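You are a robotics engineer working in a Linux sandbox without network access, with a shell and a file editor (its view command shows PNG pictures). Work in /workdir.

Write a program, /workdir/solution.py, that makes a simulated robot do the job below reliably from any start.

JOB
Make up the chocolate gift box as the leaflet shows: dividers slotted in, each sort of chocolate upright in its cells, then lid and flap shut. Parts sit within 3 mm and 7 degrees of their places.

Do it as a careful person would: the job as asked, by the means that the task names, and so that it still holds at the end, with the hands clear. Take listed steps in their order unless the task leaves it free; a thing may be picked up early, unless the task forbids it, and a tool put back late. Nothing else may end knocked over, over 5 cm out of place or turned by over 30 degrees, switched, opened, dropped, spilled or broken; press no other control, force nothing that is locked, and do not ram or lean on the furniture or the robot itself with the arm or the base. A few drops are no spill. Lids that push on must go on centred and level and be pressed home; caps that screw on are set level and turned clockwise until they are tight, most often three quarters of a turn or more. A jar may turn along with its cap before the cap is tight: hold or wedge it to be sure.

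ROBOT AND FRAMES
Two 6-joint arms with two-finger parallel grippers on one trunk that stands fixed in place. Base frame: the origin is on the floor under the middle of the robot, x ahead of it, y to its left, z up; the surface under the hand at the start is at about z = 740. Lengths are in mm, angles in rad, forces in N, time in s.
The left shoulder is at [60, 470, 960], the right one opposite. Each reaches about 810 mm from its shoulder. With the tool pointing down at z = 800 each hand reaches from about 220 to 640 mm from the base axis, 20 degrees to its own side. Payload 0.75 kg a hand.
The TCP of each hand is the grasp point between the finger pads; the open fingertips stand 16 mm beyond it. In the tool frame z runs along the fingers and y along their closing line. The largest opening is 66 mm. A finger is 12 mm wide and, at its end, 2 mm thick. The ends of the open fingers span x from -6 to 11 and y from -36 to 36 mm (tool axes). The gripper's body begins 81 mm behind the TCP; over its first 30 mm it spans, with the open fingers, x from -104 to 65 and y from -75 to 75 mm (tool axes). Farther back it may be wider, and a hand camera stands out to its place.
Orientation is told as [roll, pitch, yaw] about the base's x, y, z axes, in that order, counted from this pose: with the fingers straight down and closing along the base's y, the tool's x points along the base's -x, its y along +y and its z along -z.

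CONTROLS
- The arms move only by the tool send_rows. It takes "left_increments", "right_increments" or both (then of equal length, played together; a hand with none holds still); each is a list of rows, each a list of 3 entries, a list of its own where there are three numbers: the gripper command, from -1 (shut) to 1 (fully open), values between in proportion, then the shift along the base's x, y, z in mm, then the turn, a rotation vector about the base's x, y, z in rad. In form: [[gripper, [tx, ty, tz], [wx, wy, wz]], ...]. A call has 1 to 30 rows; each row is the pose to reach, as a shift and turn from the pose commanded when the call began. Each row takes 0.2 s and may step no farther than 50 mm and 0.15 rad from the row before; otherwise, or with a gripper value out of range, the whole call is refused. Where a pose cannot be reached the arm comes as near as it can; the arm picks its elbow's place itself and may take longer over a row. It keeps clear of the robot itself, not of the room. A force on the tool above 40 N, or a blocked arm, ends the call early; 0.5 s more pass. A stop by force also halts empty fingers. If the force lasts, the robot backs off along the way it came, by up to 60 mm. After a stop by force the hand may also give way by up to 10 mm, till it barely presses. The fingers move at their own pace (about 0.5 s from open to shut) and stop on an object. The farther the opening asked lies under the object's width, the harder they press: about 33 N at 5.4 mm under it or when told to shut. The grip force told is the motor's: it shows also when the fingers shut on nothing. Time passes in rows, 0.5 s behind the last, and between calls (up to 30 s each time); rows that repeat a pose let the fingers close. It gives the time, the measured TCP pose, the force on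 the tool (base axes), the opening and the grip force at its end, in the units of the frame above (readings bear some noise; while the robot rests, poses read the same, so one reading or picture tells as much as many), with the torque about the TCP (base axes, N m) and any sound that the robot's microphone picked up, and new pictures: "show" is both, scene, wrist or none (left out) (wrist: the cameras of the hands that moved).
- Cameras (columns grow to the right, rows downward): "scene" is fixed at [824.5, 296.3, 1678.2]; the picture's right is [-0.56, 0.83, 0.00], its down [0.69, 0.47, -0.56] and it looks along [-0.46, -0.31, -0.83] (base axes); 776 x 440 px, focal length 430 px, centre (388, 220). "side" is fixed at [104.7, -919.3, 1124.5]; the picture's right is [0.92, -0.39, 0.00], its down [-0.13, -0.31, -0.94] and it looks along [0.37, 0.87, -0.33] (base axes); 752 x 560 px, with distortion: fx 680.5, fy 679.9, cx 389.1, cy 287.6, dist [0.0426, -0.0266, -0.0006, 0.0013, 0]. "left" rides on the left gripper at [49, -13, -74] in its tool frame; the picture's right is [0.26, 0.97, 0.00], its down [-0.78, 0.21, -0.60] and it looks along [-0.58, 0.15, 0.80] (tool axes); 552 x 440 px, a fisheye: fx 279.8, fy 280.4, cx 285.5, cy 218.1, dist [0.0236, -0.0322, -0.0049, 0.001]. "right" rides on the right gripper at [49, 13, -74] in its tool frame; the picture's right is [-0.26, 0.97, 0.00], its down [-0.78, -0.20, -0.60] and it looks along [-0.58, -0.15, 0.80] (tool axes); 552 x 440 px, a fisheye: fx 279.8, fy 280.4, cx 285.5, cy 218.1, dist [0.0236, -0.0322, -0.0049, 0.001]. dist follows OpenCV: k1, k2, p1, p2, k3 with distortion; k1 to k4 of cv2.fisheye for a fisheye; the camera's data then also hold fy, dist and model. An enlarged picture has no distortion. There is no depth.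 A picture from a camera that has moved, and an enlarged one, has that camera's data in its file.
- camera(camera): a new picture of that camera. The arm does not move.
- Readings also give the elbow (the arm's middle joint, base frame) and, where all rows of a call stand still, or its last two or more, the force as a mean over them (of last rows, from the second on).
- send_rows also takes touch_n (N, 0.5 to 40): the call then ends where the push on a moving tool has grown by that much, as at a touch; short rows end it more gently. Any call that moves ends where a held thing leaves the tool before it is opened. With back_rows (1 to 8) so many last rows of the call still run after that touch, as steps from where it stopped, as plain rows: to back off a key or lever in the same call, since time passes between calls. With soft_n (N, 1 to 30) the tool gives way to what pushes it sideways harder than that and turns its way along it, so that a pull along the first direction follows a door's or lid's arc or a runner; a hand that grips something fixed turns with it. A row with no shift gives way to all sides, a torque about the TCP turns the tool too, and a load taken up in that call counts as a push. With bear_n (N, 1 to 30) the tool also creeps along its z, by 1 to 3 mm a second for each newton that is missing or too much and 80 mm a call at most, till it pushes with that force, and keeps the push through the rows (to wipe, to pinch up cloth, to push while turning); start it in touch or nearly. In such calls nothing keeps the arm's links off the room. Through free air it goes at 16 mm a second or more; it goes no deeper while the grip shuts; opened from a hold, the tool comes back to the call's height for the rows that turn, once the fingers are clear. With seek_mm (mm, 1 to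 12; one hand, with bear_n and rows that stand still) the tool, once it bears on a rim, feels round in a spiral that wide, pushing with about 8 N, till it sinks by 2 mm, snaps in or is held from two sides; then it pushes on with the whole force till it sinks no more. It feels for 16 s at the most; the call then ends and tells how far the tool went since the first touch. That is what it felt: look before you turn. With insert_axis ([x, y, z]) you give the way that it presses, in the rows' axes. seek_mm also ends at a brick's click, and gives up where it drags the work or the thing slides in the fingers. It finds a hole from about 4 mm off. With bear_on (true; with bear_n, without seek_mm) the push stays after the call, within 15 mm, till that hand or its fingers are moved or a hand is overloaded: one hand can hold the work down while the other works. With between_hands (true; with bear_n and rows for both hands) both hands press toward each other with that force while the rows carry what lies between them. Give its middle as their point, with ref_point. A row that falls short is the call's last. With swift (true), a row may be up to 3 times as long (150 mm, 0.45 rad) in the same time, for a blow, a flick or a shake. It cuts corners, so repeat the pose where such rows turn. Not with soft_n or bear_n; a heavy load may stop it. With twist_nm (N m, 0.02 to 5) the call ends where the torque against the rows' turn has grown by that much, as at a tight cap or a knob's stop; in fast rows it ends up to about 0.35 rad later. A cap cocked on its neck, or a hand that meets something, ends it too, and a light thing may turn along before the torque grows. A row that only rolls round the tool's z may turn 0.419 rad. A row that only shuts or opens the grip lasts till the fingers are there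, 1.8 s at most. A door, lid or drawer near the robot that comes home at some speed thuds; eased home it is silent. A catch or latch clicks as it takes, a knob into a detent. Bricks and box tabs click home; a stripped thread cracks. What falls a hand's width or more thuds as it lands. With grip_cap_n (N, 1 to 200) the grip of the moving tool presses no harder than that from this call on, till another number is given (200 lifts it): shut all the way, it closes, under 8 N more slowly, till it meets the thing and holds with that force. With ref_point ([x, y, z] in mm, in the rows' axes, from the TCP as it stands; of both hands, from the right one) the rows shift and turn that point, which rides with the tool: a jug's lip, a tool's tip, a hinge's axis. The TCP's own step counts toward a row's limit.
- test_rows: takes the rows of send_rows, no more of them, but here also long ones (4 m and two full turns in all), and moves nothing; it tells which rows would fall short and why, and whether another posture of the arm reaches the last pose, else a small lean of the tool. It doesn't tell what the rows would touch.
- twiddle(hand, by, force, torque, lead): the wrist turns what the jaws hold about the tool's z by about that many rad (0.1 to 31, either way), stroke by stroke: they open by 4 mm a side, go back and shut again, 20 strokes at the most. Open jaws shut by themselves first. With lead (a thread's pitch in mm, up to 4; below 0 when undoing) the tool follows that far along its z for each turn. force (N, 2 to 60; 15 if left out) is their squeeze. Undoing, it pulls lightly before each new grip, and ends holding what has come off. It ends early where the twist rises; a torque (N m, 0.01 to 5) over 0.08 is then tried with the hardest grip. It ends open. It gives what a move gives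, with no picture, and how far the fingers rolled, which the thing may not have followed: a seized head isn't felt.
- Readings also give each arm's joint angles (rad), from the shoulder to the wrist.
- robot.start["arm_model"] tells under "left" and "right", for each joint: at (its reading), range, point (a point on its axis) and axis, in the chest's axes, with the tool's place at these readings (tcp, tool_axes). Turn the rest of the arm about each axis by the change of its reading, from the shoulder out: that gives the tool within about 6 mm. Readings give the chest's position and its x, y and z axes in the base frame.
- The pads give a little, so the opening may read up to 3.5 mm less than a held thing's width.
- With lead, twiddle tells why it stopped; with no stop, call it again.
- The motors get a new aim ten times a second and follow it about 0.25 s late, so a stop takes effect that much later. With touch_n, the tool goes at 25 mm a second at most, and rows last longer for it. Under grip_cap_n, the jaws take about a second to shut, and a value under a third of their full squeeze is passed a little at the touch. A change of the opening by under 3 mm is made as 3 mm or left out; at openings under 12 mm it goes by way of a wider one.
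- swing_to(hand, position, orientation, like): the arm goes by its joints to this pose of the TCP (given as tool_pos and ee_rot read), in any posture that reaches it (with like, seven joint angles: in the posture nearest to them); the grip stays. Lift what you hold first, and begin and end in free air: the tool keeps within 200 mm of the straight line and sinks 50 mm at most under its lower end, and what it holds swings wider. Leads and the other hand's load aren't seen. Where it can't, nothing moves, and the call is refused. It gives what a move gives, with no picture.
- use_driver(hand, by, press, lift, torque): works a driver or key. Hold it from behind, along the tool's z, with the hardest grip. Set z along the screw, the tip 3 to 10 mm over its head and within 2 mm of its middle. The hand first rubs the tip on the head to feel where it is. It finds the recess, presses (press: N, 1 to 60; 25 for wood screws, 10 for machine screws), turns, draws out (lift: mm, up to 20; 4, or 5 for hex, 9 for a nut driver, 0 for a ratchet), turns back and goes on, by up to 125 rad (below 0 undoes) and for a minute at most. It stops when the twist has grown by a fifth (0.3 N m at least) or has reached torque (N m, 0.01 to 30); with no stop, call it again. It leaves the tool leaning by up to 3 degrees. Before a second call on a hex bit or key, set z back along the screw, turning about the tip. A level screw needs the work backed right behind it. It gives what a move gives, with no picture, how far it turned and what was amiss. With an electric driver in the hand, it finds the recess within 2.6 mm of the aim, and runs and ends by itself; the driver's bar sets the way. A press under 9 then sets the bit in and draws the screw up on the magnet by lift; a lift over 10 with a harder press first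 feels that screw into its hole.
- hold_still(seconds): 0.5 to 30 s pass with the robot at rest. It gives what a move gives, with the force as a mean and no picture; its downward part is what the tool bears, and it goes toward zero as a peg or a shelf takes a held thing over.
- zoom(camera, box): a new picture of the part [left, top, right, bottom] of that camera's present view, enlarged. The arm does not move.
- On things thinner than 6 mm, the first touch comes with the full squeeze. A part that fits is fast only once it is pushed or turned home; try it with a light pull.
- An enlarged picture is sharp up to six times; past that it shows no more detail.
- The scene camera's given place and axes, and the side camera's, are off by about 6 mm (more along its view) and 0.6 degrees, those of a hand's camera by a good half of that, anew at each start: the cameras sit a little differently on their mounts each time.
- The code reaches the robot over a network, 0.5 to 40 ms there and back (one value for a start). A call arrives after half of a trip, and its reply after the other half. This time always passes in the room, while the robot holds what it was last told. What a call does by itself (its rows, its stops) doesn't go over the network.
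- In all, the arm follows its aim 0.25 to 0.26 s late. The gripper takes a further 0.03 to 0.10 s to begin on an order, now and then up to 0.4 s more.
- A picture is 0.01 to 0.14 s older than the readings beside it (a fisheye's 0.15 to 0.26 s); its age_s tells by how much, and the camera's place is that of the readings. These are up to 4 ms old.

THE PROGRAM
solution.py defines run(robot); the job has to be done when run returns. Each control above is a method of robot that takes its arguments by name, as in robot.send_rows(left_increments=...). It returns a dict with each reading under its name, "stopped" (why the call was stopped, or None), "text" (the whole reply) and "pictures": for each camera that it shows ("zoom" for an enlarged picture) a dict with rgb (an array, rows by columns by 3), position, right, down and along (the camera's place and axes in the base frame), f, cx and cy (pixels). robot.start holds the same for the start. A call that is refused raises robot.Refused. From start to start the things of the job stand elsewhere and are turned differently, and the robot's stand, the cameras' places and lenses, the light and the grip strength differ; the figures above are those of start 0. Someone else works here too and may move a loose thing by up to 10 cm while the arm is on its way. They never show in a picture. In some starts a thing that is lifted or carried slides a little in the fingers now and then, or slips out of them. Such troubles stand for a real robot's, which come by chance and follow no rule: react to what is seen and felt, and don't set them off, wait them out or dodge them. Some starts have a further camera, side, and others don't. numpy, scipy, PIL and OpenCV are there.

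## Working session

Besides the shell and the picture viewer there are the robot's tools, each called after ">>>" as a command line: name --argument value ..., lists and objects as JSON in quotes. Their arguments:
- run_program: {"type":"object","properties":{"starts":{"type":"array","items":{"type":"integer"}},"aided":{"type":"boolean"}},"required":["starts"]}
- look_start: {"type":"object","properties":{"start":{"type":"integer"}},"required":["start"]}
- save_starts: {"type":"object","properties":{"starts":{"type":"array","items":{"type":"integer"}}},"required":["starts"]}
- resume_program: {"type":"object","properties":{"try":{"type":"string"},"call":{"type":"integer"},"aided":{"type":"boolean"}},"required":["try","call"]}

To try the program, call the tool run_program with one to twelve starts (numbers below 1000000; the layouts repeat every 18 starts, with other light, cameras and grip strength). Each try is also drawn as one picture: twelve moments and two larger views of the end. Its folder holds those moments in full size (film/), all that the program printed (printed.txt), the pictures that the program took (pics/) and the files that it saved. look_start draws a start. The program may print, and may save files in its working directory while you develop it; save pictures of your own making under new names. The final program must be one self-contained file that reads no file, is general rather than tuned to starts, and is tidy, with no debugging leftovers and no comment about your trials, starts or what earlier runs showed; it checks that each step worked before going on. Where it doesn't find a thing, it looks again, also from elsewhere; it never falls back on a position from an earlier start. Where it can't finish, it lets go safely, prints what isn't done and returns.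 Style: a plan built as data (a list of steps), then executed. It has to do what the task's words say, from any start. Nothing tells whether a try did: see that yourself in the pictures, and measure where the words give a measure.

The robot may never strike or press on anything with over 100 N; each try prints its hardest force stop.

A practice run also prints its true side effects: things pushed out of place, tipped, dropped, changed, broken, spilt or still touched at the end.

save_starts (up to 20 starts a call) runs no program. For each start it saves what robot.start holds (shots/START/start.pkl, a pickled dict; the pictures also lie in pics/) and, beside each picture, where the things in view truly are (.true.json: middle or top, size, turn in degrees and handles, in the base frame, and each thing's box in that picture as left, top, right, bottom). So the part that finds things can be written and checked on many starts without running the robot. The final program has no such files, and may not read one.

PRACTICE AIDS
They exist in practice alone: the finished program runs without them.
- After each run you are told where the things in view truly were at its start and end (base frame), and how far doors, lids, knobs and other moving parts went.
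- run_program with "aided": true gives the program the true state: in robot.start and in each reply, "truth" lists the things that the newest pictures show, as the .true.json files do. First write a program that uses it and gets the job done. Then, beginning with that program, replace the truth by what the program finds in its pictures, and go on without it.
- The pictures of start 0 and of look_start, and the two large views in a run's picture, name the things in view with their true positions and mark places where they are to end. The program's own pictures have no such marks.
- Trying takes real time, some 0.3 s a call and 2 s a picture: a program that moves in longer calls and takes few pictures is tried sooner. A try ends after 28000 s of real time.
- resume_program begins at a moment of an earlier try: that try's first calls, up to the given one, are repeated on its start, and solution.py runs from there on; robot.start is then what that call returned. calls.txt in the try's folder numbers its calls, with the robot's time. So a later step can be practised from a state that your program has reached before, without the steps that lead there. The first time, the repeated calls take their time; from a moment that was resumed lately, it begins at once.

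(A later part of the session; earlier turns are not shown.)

```bash
cd /workdir && cat src/g_bench.py src/h_worker.py src/i_survey.py
```

```text
# ------------------------------------------------------------------ what is known of the table

BOARD_TOP, BOARD_HALF = TABLE + 15, np.array([112.0, 137.0])      # the tray and the rack are alike
PLINTH = np.array([[-200, -700, TABLE], [200, 700, 836]])       # the robot's own base
LEAFLET_FOOT = 540.0


@dataclass(eq=False)
class Divider:
    kind: str
    pose: np.ndarray

    def hull(self, margin=0.5):
        half = DIVIDER_HALF[self.kind]
        return block_corners(np.array([[-half, -SKIN, 0], [half, SKIN, DIVIDER_HIGH]]) + [[-margin], [margin]])


@dataclass
class Bench:
    box: np.ndarray = None
    lid: float = LID_OPEN
    flap: float = 0.0
    seated: list = field(default_factory=list)          # numbers of the slots that hold a divider
    dividers: list = field(default_factory=list)        # those not in the box yet
    chocolates: list = field(default_factory=list)      # those not in their cells yet
    packed: dict = field(default_factory=dict)          # cell -> chocolate, posed in the box's frame
    boards: list = field(default_factory=list)          # the poses of tray and rack
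    misses: list = field(default_factory=list)          # places where picking a chocolate failed

    def misses_near(self, point):
        return sum(norm((point - miss)[:2]) < 22 for miss in self.misses)

    def in_box(self, point):
        return (abs(carry(inv(self.box), point)[:2]) < [HALF_X, HALF_Y]).all()

    def parts(self):
        """The box with its dividers, then lid and flap, in the box's frame."""
        return ([(BOX, np.eye(4))] + [(DIVIDERS[SLOTS[k][0]], SLOTS[k][1]) for k in self.seated]
                + [(LID, lid_pose(self.lid)), (FLAP, flap_pose(self.lid, self.flap))])

    def placed_chocolates(self):
        """Each chocolate with its pose in the base frame."""
        return ([(each, each.pose) for each in self.chocolates]
                + [(each, self.box @ each.pose) for each in self.packed.values()])

    def covers(self, box, eye, point):
        """The corners of those parts of the box, and of chocolates in it, that may hide a point from an eye."""
        shapes = []
        for model, pose in self.parts()[:-2]:
            ends = carry(inv(box @ pose), [eye, point])
            shapes += [carry(box @ pose, block_corners(block + [[-0.4], [0.4]])) for block in model.blocks
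                       if not ((ends < block[0] - 8).all(0) | (ends > block[1] + 6).all(0)).any()]
        return shapes + [carry(box @ each.pose, each.hull()) for each in self.packed.values()
                         if norm(carry(box, each.middle) - eye) < norm(point - eye)
                         and norm(carry(box, each.middle) - point) > 15]

    def supports(self, point, doubt=0.0):
        """The heights of what may lie under a point that is known only so well: table, board or box."""
        tops = [(pose, BOARD_HALF) for pose in self.boards] + [(shifted(self.box, FLOOR * UP), np.array([HALF_X, HALF_Y]))]
        outside = [(abs(carry(inv(pose), point)[:2]) - halves).max() for pose, halves in tops]
        return ([pose[2, 3] for (pose, _), far in zip(tops, outside) if far < doubt]
                + [TABLE] * int(min(outside) >= -doubt))

    def lid_blocks(self, angle):
        return [(self.box @ lid_pose(angle), np.array([[-HALF_X, -HALF_Y, 0], [HALF_X, HALF_Y, 4]]), False),
                (self.box @ flap_pose(angle, self.flap), FLAP.blocks[0], False)]

    def obstacles(self, without=()):
        """Blocks and cylinders: (pose, low and high corner, whether round)."""
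        found = [(np.eye(4), PLINTH, False)]
        found += [(pose, np.array([[*-BOARD_HALF, -15], [*BOARD_HALF, 0]]), False) for pose in self.boards]
        found += [(pose, np.array([[-RADIUS, -RADIUS, 0], [RADIUS, RADIUS, HEIGHT[each.sort]]]), True)
                  for each, pose in self.placed_chocolates() if each not in without]
        dividers = [(each.kind, each.pose) for each in self.dividers if each not in without]
        if self.box is None:
            found.append((np.eye(4), np.array([[200, -300, TABLE], [700, 450, TABLE + 195]]), False))
        elif "box" not in without:
            dividers += [(SLOTS[k][0], self.box @ SLOTS[k][1]) for k in self.seated]
            found += [(self.box, block, False) for block in BOX.blocks if "walls" not in without]
            if "lid" not in without:
                found += self.lid_blocks(self.lid)
        return found + [(pose, np.array([[-DIVIDER_HALF[kind], -SKIN, 0], [DIVIDER_HALF[kind], SKIN, DIVIDER_HIGH]]), False)
                        for kind, pose in dividers]


def distances(obstacles, points, horizon=70.0):
    """The signed distance from each point to the nearest obstacle, up to the horizon."""
    nearest = np.full(len(points), horizon)
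    for pose, block, is_round in obstacles:
        corners = carry(pose, block_corners(block))
        near = np.flatnonzero(((points > corners.min(0) - horizon) & (points < corners.max(0) + horizon)).all(1))
        local, half = abs(carry(inv(pose), points[near]) - block.mean(0)), np.ptp(block, axis=0) / 2
        over = np.stack([norm(local[:, :2], axis=1), local[:, 2]], 1) - half[1:] if is_round else local - half
        nearest[near] = np.minimum(nearest[near], norm(np.maximum(over, 0), axis=1) + np.minimum(over.max(1), 0))
    return nearest


def clearance(obstacles, poses, balls, table=TABLE, foot=None):
    """For each tool pose, how far the balls stay from obstacles, table and leaflet."""
    centres = carry(poses, balls[:, :3])
    gaps = distances(obstacles, centres.reshape(-1, 3)).reshape(centres.shape[:2])
    foot = np.maximum(LEAFLET_FOOT, poses[:, :1, 3] + 35 if foot is None else foot)
    leaflet = 0.87 * (foot + 0.55 * (centres[..., 2] - TABLE) - centres[..., 0])
    return (np.minimum(np.minimum(gaps, leaflet), centres[..., 2] - table) - balls[:, 3]).min(1)


# ------------------------------------------------------------------ moving and looking

LOOKING_TURNS = np.array([tool_turn(yaw, pitch) for yaw in np.radians(np.arange(0, 360, 15))
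                          for pitch in np.arange(-1.0, 1.01, 0.1)])


class Worker:
    """Both hands, and what they know of the table."""

    def __init__(self, robot):
        self.left, self.right = self.hands = Hand(robot, "left"), Hand(robot, "right")
        self.bench = Bench()

    def other(self, hand):
        return self.right if hand is self.left else self.left

    def obstacles(self, hand, without=()):
        other = self.other(hand)
        wide = other.width / 2 + 32
        blocks = [] if "hand" in without else [*BODY_BLOCKS, np.array([[-23, -wide, -80], [21, wide, TIP]])]
        return self.bench.obstacles(without) + [(other.pose, block, False) for block in blocks]

    def rate(self, hand, poses, balls, without=(), least=2.0, ample=12.0):
        """The cost of tool poses: low with room for the joints and the gripper, endless without."""
        cost = np.full(len(poses), np.inf)
        q = hand.joints_for(poses)
        slack = np.minimum(q - JOINT_LOW, JOINT_HIGH - q)
        able = np.flatnonzero(slack.min(1) > 0)
        if len(able):
            gap = clearance(self.obstacles(hand, without), poses[able], balls)
            tight = np.maximum(1 - slack[able] / [0.2, 0.15, 0.4, 0.2, 0.2, 0.2], 0) ** 2
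            cramped = np.maximum((ample - gap) / (ample - least), 0) ** 2
            cost[able] = np.where(gap >= least, 2 * tight.sum(1) + 3 * cramped + 0.1 * abs(q[able, 5]), np.inf)
        return cost

    def raised(self, hand, pose, height):
        """Joints for a pose lifted to a height, and drawn in as far as the arm's reach asks."""
        pose = shifted(pose, UP * max(height - pose[2, 3], 0))
        wrist = pose[:3, 3] - HAND * pose[:3, 2] - hand.shoulder
        excess = max(norm(wrist[:2]) - np.sqrt(575 ** 2 - wrist[2] ** 2), 0)
        return np.clip(hand.joints_for(shifted(pose, -excess * unit(wrist * [1, 1, 0]))), JOINT_LOW, JOINT_HIGH)

    def routes(self, hand, goal):
        """Ways to a goal as joint paths: plain ones first, the shortest ahead, then ones by chance places."""
        def path_through(stops):
            path = [hand.joints]
            for stop in stops + [hand.joints_for(goal)]:
                a, count = path[-1], int(np.ceil(abs((stop - path[-1]) * [23, 23, 19, 10.5, 10.5, 8.4]).max() - 0.01))
                path += [a + (stop - a) * k / count for k in range(1, count + 1)]

        start, front = hand.pose, frame(tool_turn(-0.7 * hand.side), [270, 230 * hand.side, 0])
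        plain = [path_through([])]
        for height in (815, 850, 900, 960, 1010):
            first, middle, last = (self.raised(hand, pose, max(height, 850 * (pose is front))) for pose in (start, front, goal))
            middle[5] = (first[5] + last[5]) / 2
            plain += [path_through([first, last]), path_through([first, middle, last])]
        yield from sorted(plain, key=len)
        chance = np.random.default_rng(0)
        for _ in range(120):
            ends = [shifted(pose, chance.normal([0, 0, 35], [40, 40, 15])) for pose in (start, goal)]
            heights = 0, chance.uniform(820, 1000)
            yield path_through([self.raised(hand, ends[k], heights[level]) for k, level in ((0, 0), (0, 1), (1, 1), (1, 0))])

    def travel(self, hand, goal, without=(), margin=14.0):
        """Takes the first way that keeps clear of everything known, or else the clearest."""
        obstacles, balls = self.obstacles(hand, without), hand.balls()
        if hand.adrift and clearance(obstacles, hand.pose[None], balls)[0] > 10:
            hand.anchor()
        best, least = None, np.inf
        for tried, path in enumerate(self.routes(hand, goal)):
            if least < 2 or least < 6 and tried > 10:
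                break
            fine = np.vstack([path[:1]] + [a + (b - a) * [[1 / 3], [2 / 3], [1]] for a, b in zip(path, path[1:])])
            poses = hand.pose_at(fine)
            gaps = clearance(obstacles, poses, balls)
            run = np.r_[0, np.cumsum(norm(np.diff(poses[:, :3, 3], axis=0), axis=1))]
            short = (np.minimum(margin, np.minimum(gaps[0] + run / 8, gaps[-1] + (run[-1] - run) / 8)) - gaps).max()
            if short < least:
                best, least = path, short
        if least > margin - 4:
            raise Trouble(f"the {hand.name} hand has no clear way")
        if len(best) > 1:
            hand.follow(best[1:])

    def backed_off(self, hand, pose, distance):
        """A pose drawn back along the fingers, or straight up where the arm can't do that."""
        back = pose @ flat(0, 0, -distance)
        return back if hand.slack(back) > -0.02 else hand.pose_at(self.raised(hand, pose, pose[2, 3] + distance))

    def let_go(self, hand, opening, lift):
        hand.grip(opening, rows=5)
        hand.take(None)
        hand.move(shifted(hand.pose, 14 * UP), shifted(hand.pose, lift * UP), step=8)

    def park(self, hand):
        goal = frame(tool_turn(0.1 * hand.side), [300, 480 * hand.side, 940])
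        if norm((hand.pose - goal)[:3, 3]) > 60:
            self.travel(hand, goal)

    def viewpoint(self, hand, point, distance, slant=0.0, azimuth=None, roll=0.0):
        """A tool pose that sees a point past the fingers, as near to the wanted direction as can be."""
        if azimuth is None:
            azimuth = np.arctan2(*(point - hand.shoulder)[1::-1])
        wanted = about(2, azimuth) @ about(1, -slant) @ -UP
        turns = np.tile(LOOKING_TURNS, (3, 1, 1))
        ranges = np.repeat([distance, distance * 1.2, distance * 1.5], len(LOOKING_TURNS))
        sights = turns @ CLEAR_VIEW
        poses = frame(turns, point - sights * ranges[:, None] - turns @ hand.lens[:3, 3])
        cost = (6 * np.arccos(np.clip(sights @ wanted, -1, 1)) + 3 * (ranges / distance - 1)
                + 0.8 * abs(wrap(hand.joints_for(poses)[:, 5] - roll)))
        cost[hand.slack(poses) <= 0] = np.inf
        few = np.argsort(cost)[:150]
        cost = cost[few] + self.rate(hand, poses[few], hand.balls(), least=12, ample=30)
        if not np.isfinite(cost.min()):
            raise Trouble(f"the {hand.name} hand finds no place to look from")
        return poses[few[cost.argmin()]]

    def look(self, hand, points):
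        view = hand.look(points)
        other = self.other(hand)
        for shape in other.shapes():
            middle = shape.mean(0)
            view.hide(carry(inv(view.pose) @ other.pose, shape + 4 * np.sign(shape - middle)))
        return view

    def look_down(self, hand, point, radius, distance, **direction):
        self.travel(hand, self.viewpoint(hand, np.array(point, float), distance, **direction))
        return self.look(hand, point + block_corners(np.array([[-radius, -radius, 0], [radius, radius, 0]])))

    # -------------------------------------------------------------- seeing the box

    def look_at_box(self, hand):
        reach = np.array([[-HALF_X - 14, -HALF_Y - 14, 0], [HALF_X + 14, HALF_Y + 14, RIM + 25]])
        return self.look(hand, carry(self.bench.box, block_corners(reach)))

    def fit_box(self, view, guess, off):
        """The box's pose as this picture shows it, and the share of its edges that agree."""
        start = inv(view.pose) @ guess
        parts = self.bench.parts()
        view = view.without([carry(guess @ each.pose, each.hull(1.5)) for each in self.bench.packed.values()]
                            + [carry(hand.pose @ hand.hold, hand.held.hull(2))
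                               for hand in self.hands if hand.held not in (None, "box")])
        rigid = len(parts) - 2 * (self.bench.lid > 0)

        def place(x):
            box = start @ nudge(x)
            return [box @ pose for _, pose in parts]

        def find(poses, reach):
            return all_edges(view, [(model, pose) for (model, _), pose in zip(parts, poses)], reach, rigid)

        x, _, found = fit(place, find, [off] * 3 + [off / 200] * 3, narrowing(off * view.focal / start[2, 3].clip(80)))
        dbg('      box', [(e.agreeing(p), e.expected) for e, p in zip(found, place(x))], x * [1, 1, 1, 57, 57, 57]) if BOXLOG else 0
        walls = share_agreeing(found[:1], place(x)) if self.bench.lid else 1
        return guess @ nudge(x), min(walls + 0.15, share_agreeing(found, place(x)))

    def search_box(self, view, around, within):
        fits = [self.fit_box(view, guess, 14) for guess in box_guesses(view, around, within)]
        return next((pose for pose, share in fits if share > 0.6), None)

    def see_box(self, view, off=6.0, guess=None):
        """The box's pose as the arm that took this picture has to aim for it."""
        guess, fits = self.bench.box if guess is None else guess, []
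        for x, y, wider in ((0, 0, 1), (7, 7, 1.3), (-7, -7, 1.3), (7, -7, 1.3), (-7, 7, 1.3), (0, 0, 3)):
            fits.append(self.fit_box(view, guess @ flat(x, y, 0), off * wider))
            if fits[-1][1] > 0.8:
                break
        box, share = max(fits, key=lambda each: each[1])
        if share < 0.6:
            raise Trouble("the box isn't where it was")
        self.bench.box = levelled(box)
        return box

    def find_box(self):
        for hand, point in ((self.left, (420, 80)), (self.right, (400, 0)), (self.left, (330, 200)),
                            (self.right, (350, -150)), (self.left, (520, 150))):
            self.park(self.other(hand))
            view = self.look_down(hand, (*point, TABLE), 280, 320, slant=0.25)
            box = self.search_box(view, point, 200)
            if box is not None:
                self.bench.box = levelled(box)
                return
        raise Trouble("the box is nowhere to be seen")

    # -------------------------------------------------------------- calibration

    def measure_fingers(self):
        for hand in self.hands:
            hand.anchor()
        for hand in self.hands:
            for x in (380, 450, 320):
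                self.travel(hand, frame(tool_turn(0, -0.1), [x, 380 * hand.side, 980]))
                try:
                    hand.find_lens()
                    break
                except Trouble as trouble:
                    print(trouble)
            else:
                raise Trouble(f"the {hand.name} camera's place can't be measured")

    def calibrate(self):
        """Finds each joint's offset from views of the box in several postures."""
        sightings = []
        for hand in self.hands:
            self.park(self.other(hand))
            for slant, roll, distance in ((0.3, 0, 300), (0.1, 1.5, 240), (0.8, 0, 280), (0.2, -1.5, 240)):
                self.travel(hand, self.viewpoint(hand, self.bench.box[:3, 3], distance, slant, roll=roll))
                view = self.look(hand, self.bench.box[:3, 3] + block_corners(np.outer([-1, 1], [150, 150, 0])))
                if roll == 0 and slant < 0.5:
                    hand.find_tint(view)
                box, share = self.fit_box(view, self.bench.box, 14)
                box = box if share > 0.6 else self.search_box(view, self.bench.box[:3, 3], 110)
                if box is not None:
                    sightings.append((hand, hand.joints, inv(hand.pose) @ box))
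                    misses = self.fit_joints(sightings)
        if min(sum(seen is hand for seen, _, _ in sightings) for hand in self.hands) < 2 or misses.max() > 6:
            raise Trouble("the views of the box don't agree")

    def fit_joints(self, sightings):
        def misses(x):
            box = inv(flat(x[0], x[1], TABLE, x[2]))
            bias = dict(zip(self.hands, x[3:].reshape(2, 6)))
            return np.array([six_of(box @ forward(hand.shoulder, joints + bias[hand]) @ seen) / ([1.5] * 3 + [0.008] * 3)
                             for hand, joints, seen in sightings])

        start = np.r_[self.bench.box[:2, 3], yaw_of(self.bench.box), self.left.bias, self.right.bias]
        x = least_squares(lambda x: np.r_[misses(x).ravel(), x[3:] / 0.025], start, x_scale="jac").x
        self.bench.box = flat(x[0], x[1], TABLE, x[2])
        self.left.bias, self.right.bias = x[3:].reshape(2, 6)
        return abs(misses(x))


# ------------------------------------------------------------------ surveying the table

# Where to look: hand, point of the table, slant from straight down, and bearing of the sight.
SURVEY = [("right", 560, -130, 0.6, 0), ("right", 560, -370, 0.55, 0), ("right", 330, -370, 0.3, 0),
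          ("right", 330, -130, 0.25, 0), ("right", 330, -90, 0.75, 1.2), ("left", 330, 370, 0.5, np.pi),
          ("left", 440, 370, 0.6, 0), ("left", 580, 330, 0.7, 0), ("left", 540, 130, 0.6, 0),
          ("left", 320, 160, 0.3, 0), ("left", 330, -250, 0.8, -1.3)]
RAIL = solid([[[-55, -7, 0], [55, 7, 8]]], [PLAIN], [])


def mosaic(views, image_of, height):
    """Points of a level plane, 2 mm apart, and what the best view of each shows there; zero where none does."""
    x, y = np.meshgrid(np.arange(205, 800, 2.0), np.arange(-640, 680, 2.0))
    points = np.stack([x, y, np.full_like(x, height)], -1)
    values, nearest = np.zeros(x.shape, np.float32), np.full(x.shape, 560.0)
    for view in views:
        seen = carry(inv(view.pose), points.reshape(-1, 3)).reshape(points.shape)
        pixels, far = view.pixel(seen), norm(seen, axis=-1) ** 1.5 / np.sqrt(view.pose[2, 3] - height)
        better = view.clear(pixels) & (seen[..., 2] > 50) & (far < nearest)
        values[better], nearest[better] = sample(np.float32(image_of(view)), pixels)[better], far[better]
    return points, values


def find_boards(views):
    """The poses of the tray, on the right, and the rack, on the left. Both have a wooden border."""
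    points, wood = mosaic(views, lambda view: ramp(view.yellow, 0.02, 0.22) * (view.ruddy < 0.42), BOARD_TOP)
    wood, steps = cv2.copyMakeBorder(wood, *[90] * 4, cv2.BORDER_CONSTANT), np.arange(-180, 181, 2.0)
    around, boards = np.stack(np.meshgrid(steps, steps), -1), {}
    for yaw in np.radians(np.arange(-90, 90, 1.5)):
        outside = (abs(around @ about(2, yaw)[:2, :2]) - BOARD_HALF).max(-1)
        border = np.float32(np.sign(outside) * (abs(outside) < 9))
        scores = -cv2.matchTemplate(wood, border, cv2.TM_CCORR) / (border < 0).sum()
        for side in (-1, 1):
            likely = np.where((side * (points[..., 1] - 80) > 0) & (abs(points[..., 1]) < 560), scores, 0)
            if likely.max() > boards.get(side, [0.15])[0]:
                boards[side] = likely.max(), flat(*points.reshape(-1, 3)[likely.argmax()], yaw)
    dbg("   boards", [(round(score, 2), pose[:2, 3], round(np.degrees(yaw_of(pose)))) for score, pose in boards.values()])
    if len(boards) < 2:
        raise Trouble("the tray or the rack is not in sight")
    return [pose for _, pose in boards.values()]


def fit_divider(view, divider, off):
    """A standing divider's pose as this picture shows it, set upright, and the share of its edges that agree."""
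    start = inv(view.pose) @ divider.pose
    x, _, found = fit(lambda x: [start @ nudge(x)],
                      lambda poses, reach: [solid_edges(view, DIVIDERS[divider.kind], poses[0], reach, [(RAIL, poses[0])])],
                      [off, off, 3, 0.07, 0.02, off / 120], narrowing(off * view.focal / start[2, 3].clip(80)))
    pose = divider.pose @ nudge(x)
    return levelled(pose @ flat(0, 0, DIVIDER_HIGH / 2), pose[2, 3]), share_agreeing(found, [start @ nudge(x)])


def find_dividers(bench, views):
    """Standing dividers, told by their gold faces. Part of a long one may pass for a short one, so the long come first."""
    sightings, found = [], []
    for view in views:
        points, gold = mosaic([view], lambda view: (view.yellow > 0.95) & (view.ruddy < 0.36), BOARD_TOP + 12)
        gold = ndimage.binary_opening(gold > 0.5)
        labels, count = ndimage.label(ndimage.binary_dilation(gold, iterations=2))
        for patch in (points[gold & (labels == label)] for label in range(1, count + 1)):
            middle, sizes, angle = cv2.minAreaRect(patch[:, :2].astype(np.float32))
            kind = min(DIVIDER_HALF, key=lambda kind: abs(2 * DIVIDER_HALF[kind] - max(sizes)))
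            guess = flat(*middle, bench.supports(patch.mean(0))[0], np.radians(angle + 90 * (sizes[1] > sizes[0])))
            ends = carry(guess, [[side * (max(sizes) / 2 + 8), 0, 16] for side in (-1, 1)])
            if abs(2 * DIVIDER_HALF[kind] - max(sizes)) < 18 and len(patch) > 100 and view.clear(view.spot(ends)).all():
                pose, share = fit_divider(view, Divider(kind, guess), 6)
                sightings.append((share + 0.15 * (kind == "long"), Divider(kind, pose)))
    for merit, new in sorted(sightings, key=lambda sighting: -sighting[0]):
        if merit > 0.5 and all((abs(carry(inv(old.pose), new.pose[:3, 3])[:2]) > [90, 22]).any() for old in found):
            found.append(new)
    return found


def find_chocolates(bench, views):
    """Loose chocolates, the surest first. The other views tell whether one near a board's edge is on it or behind it."""
    def plain_in(view, each):
        sight = each.middle - view.pose[:3, 3]
        return unit(sight)[2] < -0.4 and view.clear(view.spot(carry(each.pose, each.hull()))).mean() > 0.6

    evidence, sightings, found = {view: colour_evidence(view) for view in views}, [], []
    for view in views:
        for mark, top in product(chocolate_marks(view, evidence[view]), (TABLE, BOARD_TOP)):
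            place = np.r_[view.ground(view.spot(mark), top + 14)[:2], top]
            if top not in bench.supports(place, 14) or np.median(sample(view.light, view.spot(lathed((25, 0)) + place))) < 0.45:
                continue
            score, each = match_chocolate(view, evidence[view], rest_guesses([place]), 12)[0]
            if score > 0.2 and plain_in(view, each) and each.middle[0] > 200 and top in bench.supports(each.middle, 9):
                share = fit_chocolate(view, each, [3, 3, 3, 0.03, 0.03, 0.2])[1]
                if share > max(0.55, 1 - score):
                    scores = [match_chocolate(other, evidence[other], [each], 3)[0][0] for other in views if plain_in(other, each)]
                    sureness = share * np.clip(scores, -0.05, 0.9).sum() * 0.1 ** bench.misses_near(each.middle)
                    sightings.append((sureness, unit(each.middle - view.pose[:3, 3]), each))
    for _, sight, each in sorted(sightings, key=lambda sighting: -sighting[0]):
        gaps = [each.middle - other.middle for other in found]
        if all(norm(gap[:2]) > 23 and norm(np.cross(gap, sight)) > 14 for gap in gaps):
            found.append(each)
    return found


def survey(work, attempt=0):
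    """Looks over the table, and notes the boards, the dividers and the chocolates that are still loose.

    Each further attempt looks from other places.
    """
    bench, views = work.bench, []
    dx, dy = 35 * min(attempt, 1) * about(2, 2.4 * attempt)[:2, 0]
    for name, x, y, slant, azimuth in SURVEY:
        hand = getattr(work, name)
        work.park(work.other(hand))
        hand.opening = OPEN
        view = work.look_down(hand, (x + dx, y + dy, TABLE), 180, 330, slant=slant, azimuth=azimuth + dy / 100)
        view.hide(carry(inv(view.pose) @ bench.box, block_corners(np.array([[-93, -73, 0], [93, 73, RIM]]))))
        views.append(view)
    bench.boards = bench.boards or find_boards(views)
    bench.dividers = find_dividers(bench, views)
    bench.chocolates = find_chocolates(bench, views)[:len(CELLS) - len(bench.packed)]
```

```bash
cd /workdir && cat src/e_choc.py src/f_hand.py src/j_box.py
```

```text
# ------------------------------------------------------------------ chocolates

HEIGHT = {"foil": 27.0, "star": 25.0, "nut": 24.0}
RADIUS, CUP_TOP = 13.5, 10.7
CIRCLE = np.stack([np.cos(np.arange(24) * np.pi / 12), np.sin(np.arange(24) * np.pi / 12)], 1)


def lathed(*profile):
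    return np.array([[*(radius * way), z] for radius, z in profile for way in CIRCLE])


# Each sort as convex pieces from the bottom up: (colour, corners).
CUP = ("cocoa", lathed((13.25, 0), (14.8, CUP_TOP)))
SHOULDERS = {"foil": (11.05, 25.15), "star": (11.95, 24.65), "nut": (RADIUS, 21.65)}     # the rims of the top faces
PIECES = {"foil": [CUP, ("red", lathed((RADIUS, CUP_TOP), (RADIUS, 19.9), SHOULDERS["foil"], (1, 26.9)))],
          "star": [CUP, ("cream", lathed((RADIUS, CUP_TOP), (RADIUS, 22.6), SHOULDERS["star"])),
                   ("star", lathed((4.5, 25.5)))],
          "nut": [CUP, ("cocoa", lathed((RADIUS, CUP_TOP), SHOULDERS["nut"], (3, 23.5))),
                  ("orange", lathed((3.9, 23.8), (2.9, 26), (1, 27)))]}
THIN = 0.5
SOLE = lathed((10.5, 0))
POSTURES = ([np.eye(3), about(0, np.pi)]
            + [about(2, yaw) @ about(1, np.pi / 2) for yaw in np.radians(np.arange(0, 360, 22.5))])


@dataclass(eq=False)
class Chocolate:
    """The pose has its origin under the cup and z toward the top."""
    sort: str
    pose: np.ndarray

    @property
    def middle(self):
        return carry(self.pose, [0, 0, HEIGHT[self.sort] / 2])

    @property
    def axis(self):
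        return self.pose[:3, 2]

    def hull(self, margin=0.5):
        """Corners round it, in its own frame."""
        return lathed((RADIUS + margin, -margin), (RADIUS + margin, HEIGHT[self.sort] + margin))


def resting(sort, posture, place):
    """The pose of a chocolate that rests in this posture with its middle over a point of its support."""
    half = HEIGHT[sort] / 2
    return frame(posture, place + UP * (half if abs(posture[2, 2]) > 0.7 else RADIUS) - half * posture[:, 2])


def layers(sort, pose):
    """A chocolate's pieces from the back to the front, for a pose in the camera's frame."""
    height = inv(pose)[2, 3]
    cup, body, *garnish = PIECES[sort]
    if height > CUP_TOP + 8:
        return [cup, body] + garnish * int(height > 45 or sort == "nut")
    return garnish * (sort == "nut") + [body, cup] + [(sort + " sole", SOLE)] * int(height < -8)


def colour_evidence(view):
    """For each colour of a chocolate, how much each pixel speaks for it rather than for the background."""
    red, dark = ramp(view.ruddy, 0.85, 1.15), ramp(view.light, 0.62, 0.48)
    thin = cv2.morphologyEx(view.light, cv2.MORPH_BLACKHAT, np.ones((9, 9)))      # blur thins the colour of dark lines
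    cocoa = ramp(view.ruddy + 0.1 * dark + THIN * thin, 0.32, 0.46) * (1 - red)
    bright = ramp(view.light, 0.42, 0.55) * (1 - cocoa) * (1 - red)
    cream = bright * ramp(view.yellow + 0.4 * ramp(view.light, 0.85, 1.05) ** 2, 0.13, 0.25) * ramp(view.yellow, 0.8, 0.55)
    orange = ramp(view.light, 0.38, 0.48) * ramp(view.yellow, 0.45, 0.62) * ramp(view.ruddy, 0.55, 0.42)
    maps = {"cocoa": 1.8 * cocoa + 0.8 * red - 0.8 - 1.5 * orange, "red": 2.2 * red + 0.8 * cocoa - 1 - 1.5 * orange,
            "cream": 0.9 * cream - 0.3 - 0.6 * np.maximum(cocoa, red), "orange": 5 * orange - 1, "star": 3 * cocoa - 0.5,
            "foil sole": 1.5 * np.maximum(cocoa, red) - 0.6, "star sole": np.maximum(cream, 1.3 * cocoa) - 0.4,
            "around": -np.maximum(cocoa, red)}
    maps["nut sole"] = maps["cocoa"]
    return {colour: (image * (view.hidden == 0)).astype(np.float32) for colour, image in maps.items()}


def painted(view, sort, pose, size, to_patch):
    """Masks of the colours that a chocolate shows in a patch of the picture."""
    labels, pieces = np.zeros((size, size), np.uint8), layers(sort, pose)
    for number, (_, corners) in enumerate(pieces, 1):
        pixels = 16 * to_patch(view.pixel(carry(pose, corners)))
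        cv2.fillConvexPoly(labels, cv2.convexHull(pixels.astype(np.int32)), number, shift=4)
    inside = (labels > 0).astype(np.float32)
    around = cv2.dilate(inside, np.ones((9, 9))) - cv2.dilate(inside, np.ones((3, 3)))
    return [("around", around)] + [(colour, inside * (labels == number)) for number, (colour, _) in enumerate(pieces, 1)]


def match_chocolate(view, evidence, guesses, within):
    """Slides each guess over the picture; returns (score, chocolate) pairs, the best first. A fair score is 0.5."""
    seen = carry(inv(view.pose), guesses[0].middle)
    way = unit(seen)
    across = unit(np.cross([0, 1, 0], way))
    axes = np.stack([across, np.cross(way, across)])
    pixel = view.pixel(seen)
    stretch = (view.pixel(seen + axes) - pixel)                     # pixels for each mm across the view
    steps = np.arange(-24 - within, 24.5 + within)
    grid = pixel + np.stack(np.meshgrid(steps, steps), -1) @ stretch
    patches = {colour: sample(image, grid) * view.clear(grid) for colour, image in evidence.items()}
    to_patch = lambda pixels: (pixels - pixel) @ inv(stretch) + 24
    matches = []
    for guess in guesses:
        masks = painted(view, guess.sort, inv(view.pose) @ guess.pose, 49, to_patch)
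        scores = sum(cv2.matchTemplate(patches[colour], mask, cv2.TM_CCORR) for colour, mask in masks) / 600
        shift = (np.array(np.unravel_index(scores.argmax(), scores.shape))[::-1] - within) @ axes @ view.pose[:3, :3].T
        sight = guess.middle + shift - view.pose[:3, 3]
        level = shift - sight * shift[2] / min(sight[2], -0.3 * norm(sight))
        matches.append((scores.max(), Chocolate(guess.sort, shifted(guess.pose, level))))
    return sorted(matches, key=lambda match: -match[0])


def inside_by(hull, pixels):
    return np.array([cv2.pointPolygonTest(hull, tuple(pixel), True) for pixel in pixels])


def chocolate_edges(view, sort, pose, reach, above=-1.0):
    """The outlines of a chocolate's pieces, where a picture shows them; from far off they are told by their colours."""
    spacing = max(1.5, 0.8 * view.focal / pose[2, 3])
    fine = reach <= 1.3 * spacing + 2
    pieces = [piece for piece in layers(sort, pose) if piece[0] in view.outlines]
    hulls = [cv2.convexHull(view.pixel(carry(pose, corners)).astype(np.float32)) for _, corners in pieces]
    found = []
    for k, (colour, corners) in enumerate(pieces):
        points, pixels, normals = outline(view, pose, corners, spacing)
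        over = [inside_by(hull, pixels) > -1 for hull in hulls]
        shown = view.clear(pixels) & ~np.any(over[k + 1:], 0) & (points[:, 2] > above)
        kinds = [(view.outlines[colour], shown)]
        if colour == "cocoa" and k:
            inner = shown & np.any(over[:k], 0)
            kinds = [(view.outlines[colour], shown & ~inner)] + [(view.colour, inner)] * (sort != "nut")
        found += [find_edges(view, view.colour if fine else image, points[where], pixels[where], normals[where], reach, 0.06)
                  for image, where in kinds]
    expected = sum(edges.expected for edges in found)
    if fine and inv(pose)[2, 3] > 50:
        points, pixels, normals = outline(view, pose, lathed(SHOULDERS[sort]), spacing)
        inner = view.clear(pixels) & (inside_by(hulls[1], pixels) > reach + 1)
        found.append(find_edges(view, view.colour, points[inner], pixels[inner], normals[inner], reach, 0.035))
        expected += len(found[-1].points)
    return Edges(view, *(np.vstack([getattr(edges, name) for edges in found])
                         for name in ("points", "pixels", "normals")), expected)


def fit_chocolate(view, guess, spread, axes=np.eye(3), above=-1.0, reach=2.5):
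    """Fits a chocolate's outlines above a height. Spread: how far it may be off along and about the axes."""
    def moved(x):
        return frame(turn(axes @ x[3:]), guess.middle + axes @ x[:3]) @ shifted(guess.pose, -guess.middle)

    scale = view.focal / norm(guess.middle - view.pose[:3, 3])
    x, _, found = fit(lambda x: [inv(view.pose) @ moved(x)],
                      lambda poses, reach: [chocolate_edges(view, guess.sort, poses[0], reach, above)],
                      spread, narrowing(max(reach * scale, 4)))
    return Chocolate(guess.sort, moved(x)), share_agreeing(found, [inv(view.pose) @ moved(x)])


def rest_guesses(places):
    return [Chocolate(sort, resting(sort, posture, place)) for place in places for sort in HEIGHT for posture in POSTURES]


def rank_chocolates(view, places, within, in_box=False):
    """The chocolates that a close picture may show near these points of support: (merit, chocolate), the best first."""
    def judged(guess, reach):
        spread = [5, 5, 1.5 if in_box else 8, 0.06, 0.06, 0.3 if abs(guess.axis[2]) < 0.7 else 0.01]
        cup_in_the_dark = in_box and guess.axis[2] > 0.7
        each, share = fit_chocolate(view, guess, spread, above=(CUP_TOP + 1) * cup_in_the_dark - 0.5, reach=reach)
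        return (match_chocolate(view, evidence, [each], 1)[0][0] + 2.5 * share) * (share > 0.45), each

    evidence, rivals = colour_evidence(view), []
    matches = match_chocolate(view, evidence, rest_guesses(places), within)
    for score, each in matches:
        if score > max(0.15, matches[0][0] - 0.45) and len(rivals) < 7 and not any(
                each.sort == rival.sort and each.axis @ rival.axis > 0.6 for rival in rivals):
            rivals.append(each)
    fits = [judged(each, 2.5) for each in rivals]
    if fits:                            # a highlight can lead a fit astray, so all start once more from the best
        middle = max(fits, key=lambda each: each[0])[1].middle
        fits += [judged(Chocolate(each.sort, shifted(each.pose, middle - each.middle)), 1.0) for each in rivals]
    return sorted(fits, key=lambda each: -each[0])


def identify(view, places, within, in_box=False):
    """The chocolate that a close picture shows near one of these points of support, or None."""
    return next((each for merit, each in rank_chocolates(view, places, within, in_box) if merit > 1.9), None)


def chocolate_marks(view, evidence):
    """Points of the table near which a picture shows chocolate colours."""
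    x, y = np.meshgrid(np.arange(180, 740, 3.0), np.arange(-600, 600, 3.0))
    points = np.stack([x, y, np.full_like(x, TABLE + 20)], -1)
    pixels, depth = view.spot(points), carry(inv(view.pose), points)[..., 2]
    brown = sample(np.maximum(evidence["cocoa"], evidence["red"]), pixels) > 0
    seen = view.clear(pixels) & (depth > 50) & (view.focal > 0.45 * depth) & (x > 200)
    strength = cv2.GaussianBlur(np.float32(brown & seen), (0, 0), 2.3)
    return points[(strength > 0.05) & (strength >= ndimage.maximum_filter(strength, 7))]


# ------------------------------------------------------------------ hands

TIP = 16.0
# A finger's cross sections: z, then its span along x, then its span outward from the opening.
FINGER = np.array([[TIP, -5, 5, 0, 1.7], [-4, -12.1, 8.7, 2, 11.3], [-22, -17, 15, 3.5, 20],
                   [-42, -23, 21, 5, 32], [-80, -23, 21, 5, 30]])
# The rest of the gripper as balls (centre, radius): rail, camera, rear block, housing.
BODY = np.array([[x, y, -96, 16] for x in (-10, 10) for y in range(-62, 63, 31)]
                + [[58, -13, -86, 20], [58, 13, -86, 20], [35, 0, -105, 22], [-48, 0, -112, 22]]
                + [[x, y, z, 18] for x, z in ((-82, -112), (-108, -128), (-92, -145)) for y in (-9, 9)]
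                + [[0, 0, z, 42] for z in (-140, -175, -210)], float)
BODY_BLOCKS = np.array([[[-24, -75, -115], [24, 75, -80]], [[20, -28, -115], [76, 28, -70]],
                        [[-126, -26, -160], [-30, 26, -95]], [[-42, -42, -260], [42, 42, -115]]], float)
CLEAR_VIEW = unit([-0.12, 0, 1])        # the middle of what the camera sees past the fingers


def finger_corners(side, opening, sections):
    return np.array([[x, side * (opening / 2 + y), z] for z, x0, x1, y0, y1 in sections
                     for x in (x0, x1) for y in (y0, y1)])


def block_corners(block):
    return np.array(list(product(*block.T)))


@lru_cache(64)
def finger_balls(opening):
    """The fingers as points on the outer edges of their ends, and as balls farther back."""
    balls = []
    for side, z in product((-1, 1), (*range(16, 1, -1), -1, -6, -13, -22, -36, -52)):
        x0, x1, y0, y1 = (np.interp(-z, -FINGER[:, 0], column) for column in FINGER.T[1:])
        radius = (y1 - y0) / 2 * (z < 0)
        balls += [[x, side * (opening / 2 + y1 - radius), z, radius]
                  for x in np.linspace(x0 + 0.7 * radius, x1 - 0.7 * radius, 3 if z < 0 or z % 3 == 1 else 2)]
    return np.array(balls)


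def balls_along(lines, radius, spacing):
    points = solid([], [], lines, spacing).points
    return np.c_[np.vstack([points, *lines]), np.full(len(points) + sum(map(len, lines)), radius)]


def camera_pose(picture):
    u, _, v = np.linalg.svd(np.stack([picture[axis] for axis in ("right", "down", "along")], 1))
    return frame(u @ v, picture["position"])


class Hand(Arm):
    """An arm with its gripper and camera."""

    def __init__(self, robot, name):
        super().__init__(robot, name)
        picture = robot.start["pictures"][name]
        self.lens = inv(self.read) @ camera_pose(picture)           # the camera in the tool
        self.fisheye = picture["f"], np.array([picture["cx"], picture["cy"]]), picture["rgb"].shape[1::-1]
        self.tint = np.zeros(2)                                     # the table's colour in this camera
        self.take(None)

    def take(self, thing, pose=None, balls=np.zeros((0, 4))):
        """Notes what the hand holds, its pose in the tool, and its shape as balls."""
        self.held, self.hold, self.held_balls = thing, pose, balls

    def balls(self, opening=None):
        load = [] if self.held is None else [np.c_[carry(self.hold, self.held_balls[:, :3]), self.held_balls[:, 3]]]
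        return np.vstack([finger_balls(self.width if opening is None else opening), BODY, *load])

    def shapes(self):
        """The gripper as convex pieces, in the tool's frame."""
        return ([finger_corners(side, self.width, FINGER[k:k + 2]) for side in (-1, 1) for k in range(len(FINGER) - 1)]
                + [block_corners(block) for block in BODY_BLOCKS])

    def look(self, points):
        """An enlarged picture that holds as much of these points as the camera sees."""
        seen = carry(inv(self.pose @ self.lens), points)
        window = np.clip(seen[:, :2] / np.maximum(seen[:, 2:], 1), [-1.05, -1.3], [1.05, 0.75])
        corners = np.array(list(product(*np.transpose([window.min(0) - 0.03, window.max(0) + 0.03]))))
        focal, centre, size = self.fisheye
        far = np.maximum(norm(corners, axis=1, keepdims=True), 1e-6)
        corners = (corners / far * np.arctan(far) * focal + centre).reshape(2, 2, 2)
        low, high = [corners[0, :, 0].max(), corners[:, 0, 1].max()], [corners[1, :, 0].min(), corners[:, 1, 1].min()]
        half = np.maximum(np.subtract(high, low) / 2, 30)
        middle = np.clip(np.add(low, high) / 2, half, size - half)
        reply = self.robot.zoom(camera=self.name, box=np.r_[middle - half, middle + half].round().tolist())
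        view = View(reply["pictures"]["zoom"], self.pose @ self.lens, self.tint)
        for shape in self.shapes()[:9]:
            view.hide(carry(inv(self.lens), shape))
        view.hidden = cv2.dilate(view.hidden, np.ones((5, 5), np.uint8))
        return view

    def find_lens(self):
        """Measures where the camera sits, from the outline of the open fingertips."""
        view = self.look(carry(self.pose, [[x, y, 10] for x in (-25, 25) for y in (-60, 60)]))

        def find(poses, reach):
            tips = [outline(view, poses[0], finger_corners(side, self.width, FINGER[:2])) for side in (-1, 1)]
            points, pixels, normals = map(np.vstack, zip(*tips))
            free = points[:, 2] > FINGER[1, 0] + 0.01
            return [find_edges(view, view.light, points[free], pixels[free], normals[free], reach, 0.06)]

        def place(x):
            return [inv(shifted(self.lens, x))]

        shift, _, found = fit(place, find, [5, 5, 5], [40, 30] + narrowing(25))
        if share_agreeing(found, place(shift)) < 0.6:
            raise Trouble(f"the {self.name} fingertips don't stand out in the picture")
        self.lens = shifted(self.lens, shift)

    def find_tint(self, view):
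        """Measures the table's colour: it is the bluest thing around, the box apart."""
        x, y, _ = np.moveaxis(view.plan(TABLE), -1, 0)
        around = (x > 220) & (x < 560) & (abs(y) < 400) & (view.hidden == 0) & (view.tone < 0.25) & (view.light > 0.55)
        bluest = around & (view.tone > np.percentile(view.tone[around], 70))
        self.tint = self.tint + np.median(view.chroma[bluest], 0)


# ------------------------------------------------------------------ drawing the box near

def grip_pose(tips, yaw, lean=0.0):
    """The tool pose with its fingertips at a point."""
    return frame(tool_turn(yaw, lean), tips) @ flat(0, 0, -TIP)


BOX_BALLS = np.vstack([balls_along([loop(HALF_X - 5, HALF_Y - 5, 5)] + [[[-80, y, 5], [80, y, 5]] for y in (-32, 0, 32)], 5, 18),
                       balls_along([carry(lid_pose(LID_OPEN), loop(HALF_X, HALF_Y + 15, 0) - np.array([0, 15, 0]))], 5, 35)])
WALL_GRIPS = [grip_pose(tips, yaw + flip, lean)
              for tips, yaw in (([-83.7, 3, 20], np.pi / 2), ([83.7, 3, 20], np.pi / 2), ([12, -63.5, 20], 0))
              for flip in (0, np.pi) for lean in (0, -0.3, 0.3)]


def place_costs(work, places):
    """How badly each place suits the box: both arms have to reach it, with the lid far off and room before the flap."""
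    def beyond(hand, points, reach):
        return np.maximum(norm(carry(places, points)[..., :2] - hand.shoulder[:2], axis=-1).max(1) - reach, 0)

    corners = carry(places, loop(HALF_X, HALF_Y, 0))[..., 0].min(1)
    front = carry(places, [[0, -HALF_Y, 0]])[:, 0, 0] - 150 * np.maximum(places[:, 0, 1] - 0.7, 0)
    gap = clearance(work.bench.obstacles(["box"]), places, BOX_BALLS, table=0, foot=0)
    cost = ((beyond(work.right, [place for _, place in CELLS], 560) / 35) ** 2
            + (beyond(work.left, [pose[:3, 3] for _, pose in SLOTS], 550) / 20) ** 2
            + (wrap(np.arctan2(places[:, 1, 0], places[:, 0, 0]) + 0.85) / 0.4) ** 2
            + (np.maximum(275 - front, 0) / 12) ** 2 + 4 * (np.maximum(35 - gap, 0) / 25) ** 2)
    return np.where((gap > 9) & (corners > 222), cost, np.inf)


def box_path(work, hand, grip, goal):
    """Poses of the box on a clear way to the goal, for one grip; or None."""
    start = work.bench.box
    obstacles = work.obstacles(hand, ["box"])
    balls = np.vstack([BOX_BALLS, np.c_[carry(grip, BODY[:, :3]), BODY[:, 3]]])
    foot = carry(start, loop(HALF_X, HALF_Y, 0))[:, 0].max() + 25
    least = wrap(yaw_of(goal) - yaw_of(start))
    for swing, lift, lag in product((least, least - 2 * np.pi * np.sign(least)), (22, 38, 52), (1, 2, 0.5)):
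        steps = np.linspace(0, 1, int(max(abs(swing) / 0.06, norm(goal[:2, 3] - start[:2, 3]) / 9, 1)) + 2)
        places = start[:3, 3] + np.outer(steps ** max(1 / lag, 1), goal[:3, 3] - start[:3, 3]) + lift * UP
        path = frame(about(2, yaw_of(start) + swing * steps ** max(lag, 1)), places)
        if hand.slack(path @ grip).min() > 0 and abs(np.diff(hand.joints_for(path @ grip), axis=0)).max() < 0.6:
            gaps = clearance(obstacles, path[::2], balls, foot=foot)
            if (gaps > np.minimum(gaps[0] + 40 * steps[::2], 16) - 1).all():
                return path
    return None


def plan_carry(work):
    """The hand, grip and way that take the box to the best place within reach; None if it stands well."""
    start = work.bench.box
    places = np.array([flat(x, y, TABLE, yaw) for x in range(320, 441, 12) for y in range(-40, 161, 12)
                       for yaw in np.radians([*range(-80, -15, 10), *range(0, 280, 40)])])
    costs = place_costs(work, places)
    present = place_costs(work, start[None])[0]
    if present < costs.min() + 1.5:
        return None
    grips = [(work.rate(hand, (start @ grip)[None], hand.balls(26), ["walls", "hand"], least=5)[0]
              + 3 * abs(grip[1, 3] < -40) + 10 * (1 + grip[2, 2]), hand, grip) for hand in work.hands for grip in WALL_GRIPS]
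    options = []
    for cost, hand, grip in grips:
        if np.isfinite(cost):
            total = cost + np.where((hand.slack(places @ grip) > 0.04) & (costs < present - 1), 3 * costs, np.inf)
            options += [(total[k], hand, grip, places[k]) for k in np.argsort(total)[:12] if np.isfinite(total[k])]
    for _, hand, grip, goal in sorted(options, key=lambda option: option[0])[:80]:
        path = box_path(work, hand, grip, goal)
        if path is not None:
            return hand, grip, path
    if present > 12:
        raise Trouble("the box can't be brought within reach of both arms")
    return None


def carry_box(work, hand, grip, path):
    bench = work.bench
    work.park(work.other(hand))
    hand.grip(26)
    work.travel(hand, shifted(bench.box @ grip, 42 * UP))
    planned = bench.box
    box = work.see_box(work.look_at_box(hand))
    if norm(six_of(inv(planned) @ box) / [1, 1, 2, 1, 1, 0.01]) > 20:
        return
    hand.settle(shifted(box @ grip, 24 * UP), across=1.5, along=3, angle=0.03)
    hand.settle(box @ grip, across=1.5, along=1.5, angle=0.03, tries=3)
    hand.grip(0, cap=14, rows=7)
    hand.take("box", inv(grip))
    if not 4 < hand.width < 10:
        work.let_go(hand, 26, 42)
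        raise Trouble("the fingers missed the box's wall")
    rise = (box[2, 3] - TABLE) * UP
    hand.move(*shifted(path @ grip, rise), step=16, learn=False)
    bench.box = levelled(path[-1])
    hand.settle(shifted(bench.box @ grip, rise), across=2, along=1.5, angle=0.03, tries=3)
    work.let_go(hand, 22, 42)
    work.see_box(work.look_at_box(hand))


def draw_box_near(work):
    for _ in range(5):
        for hand in work.hands:
            work.park(hand)
        plan = plan_carry(work)
        if plan is None:
            return
        carry_box(work, *plan)
    raise Trouble("the box doesn't come to stand where both arms reach it")
```

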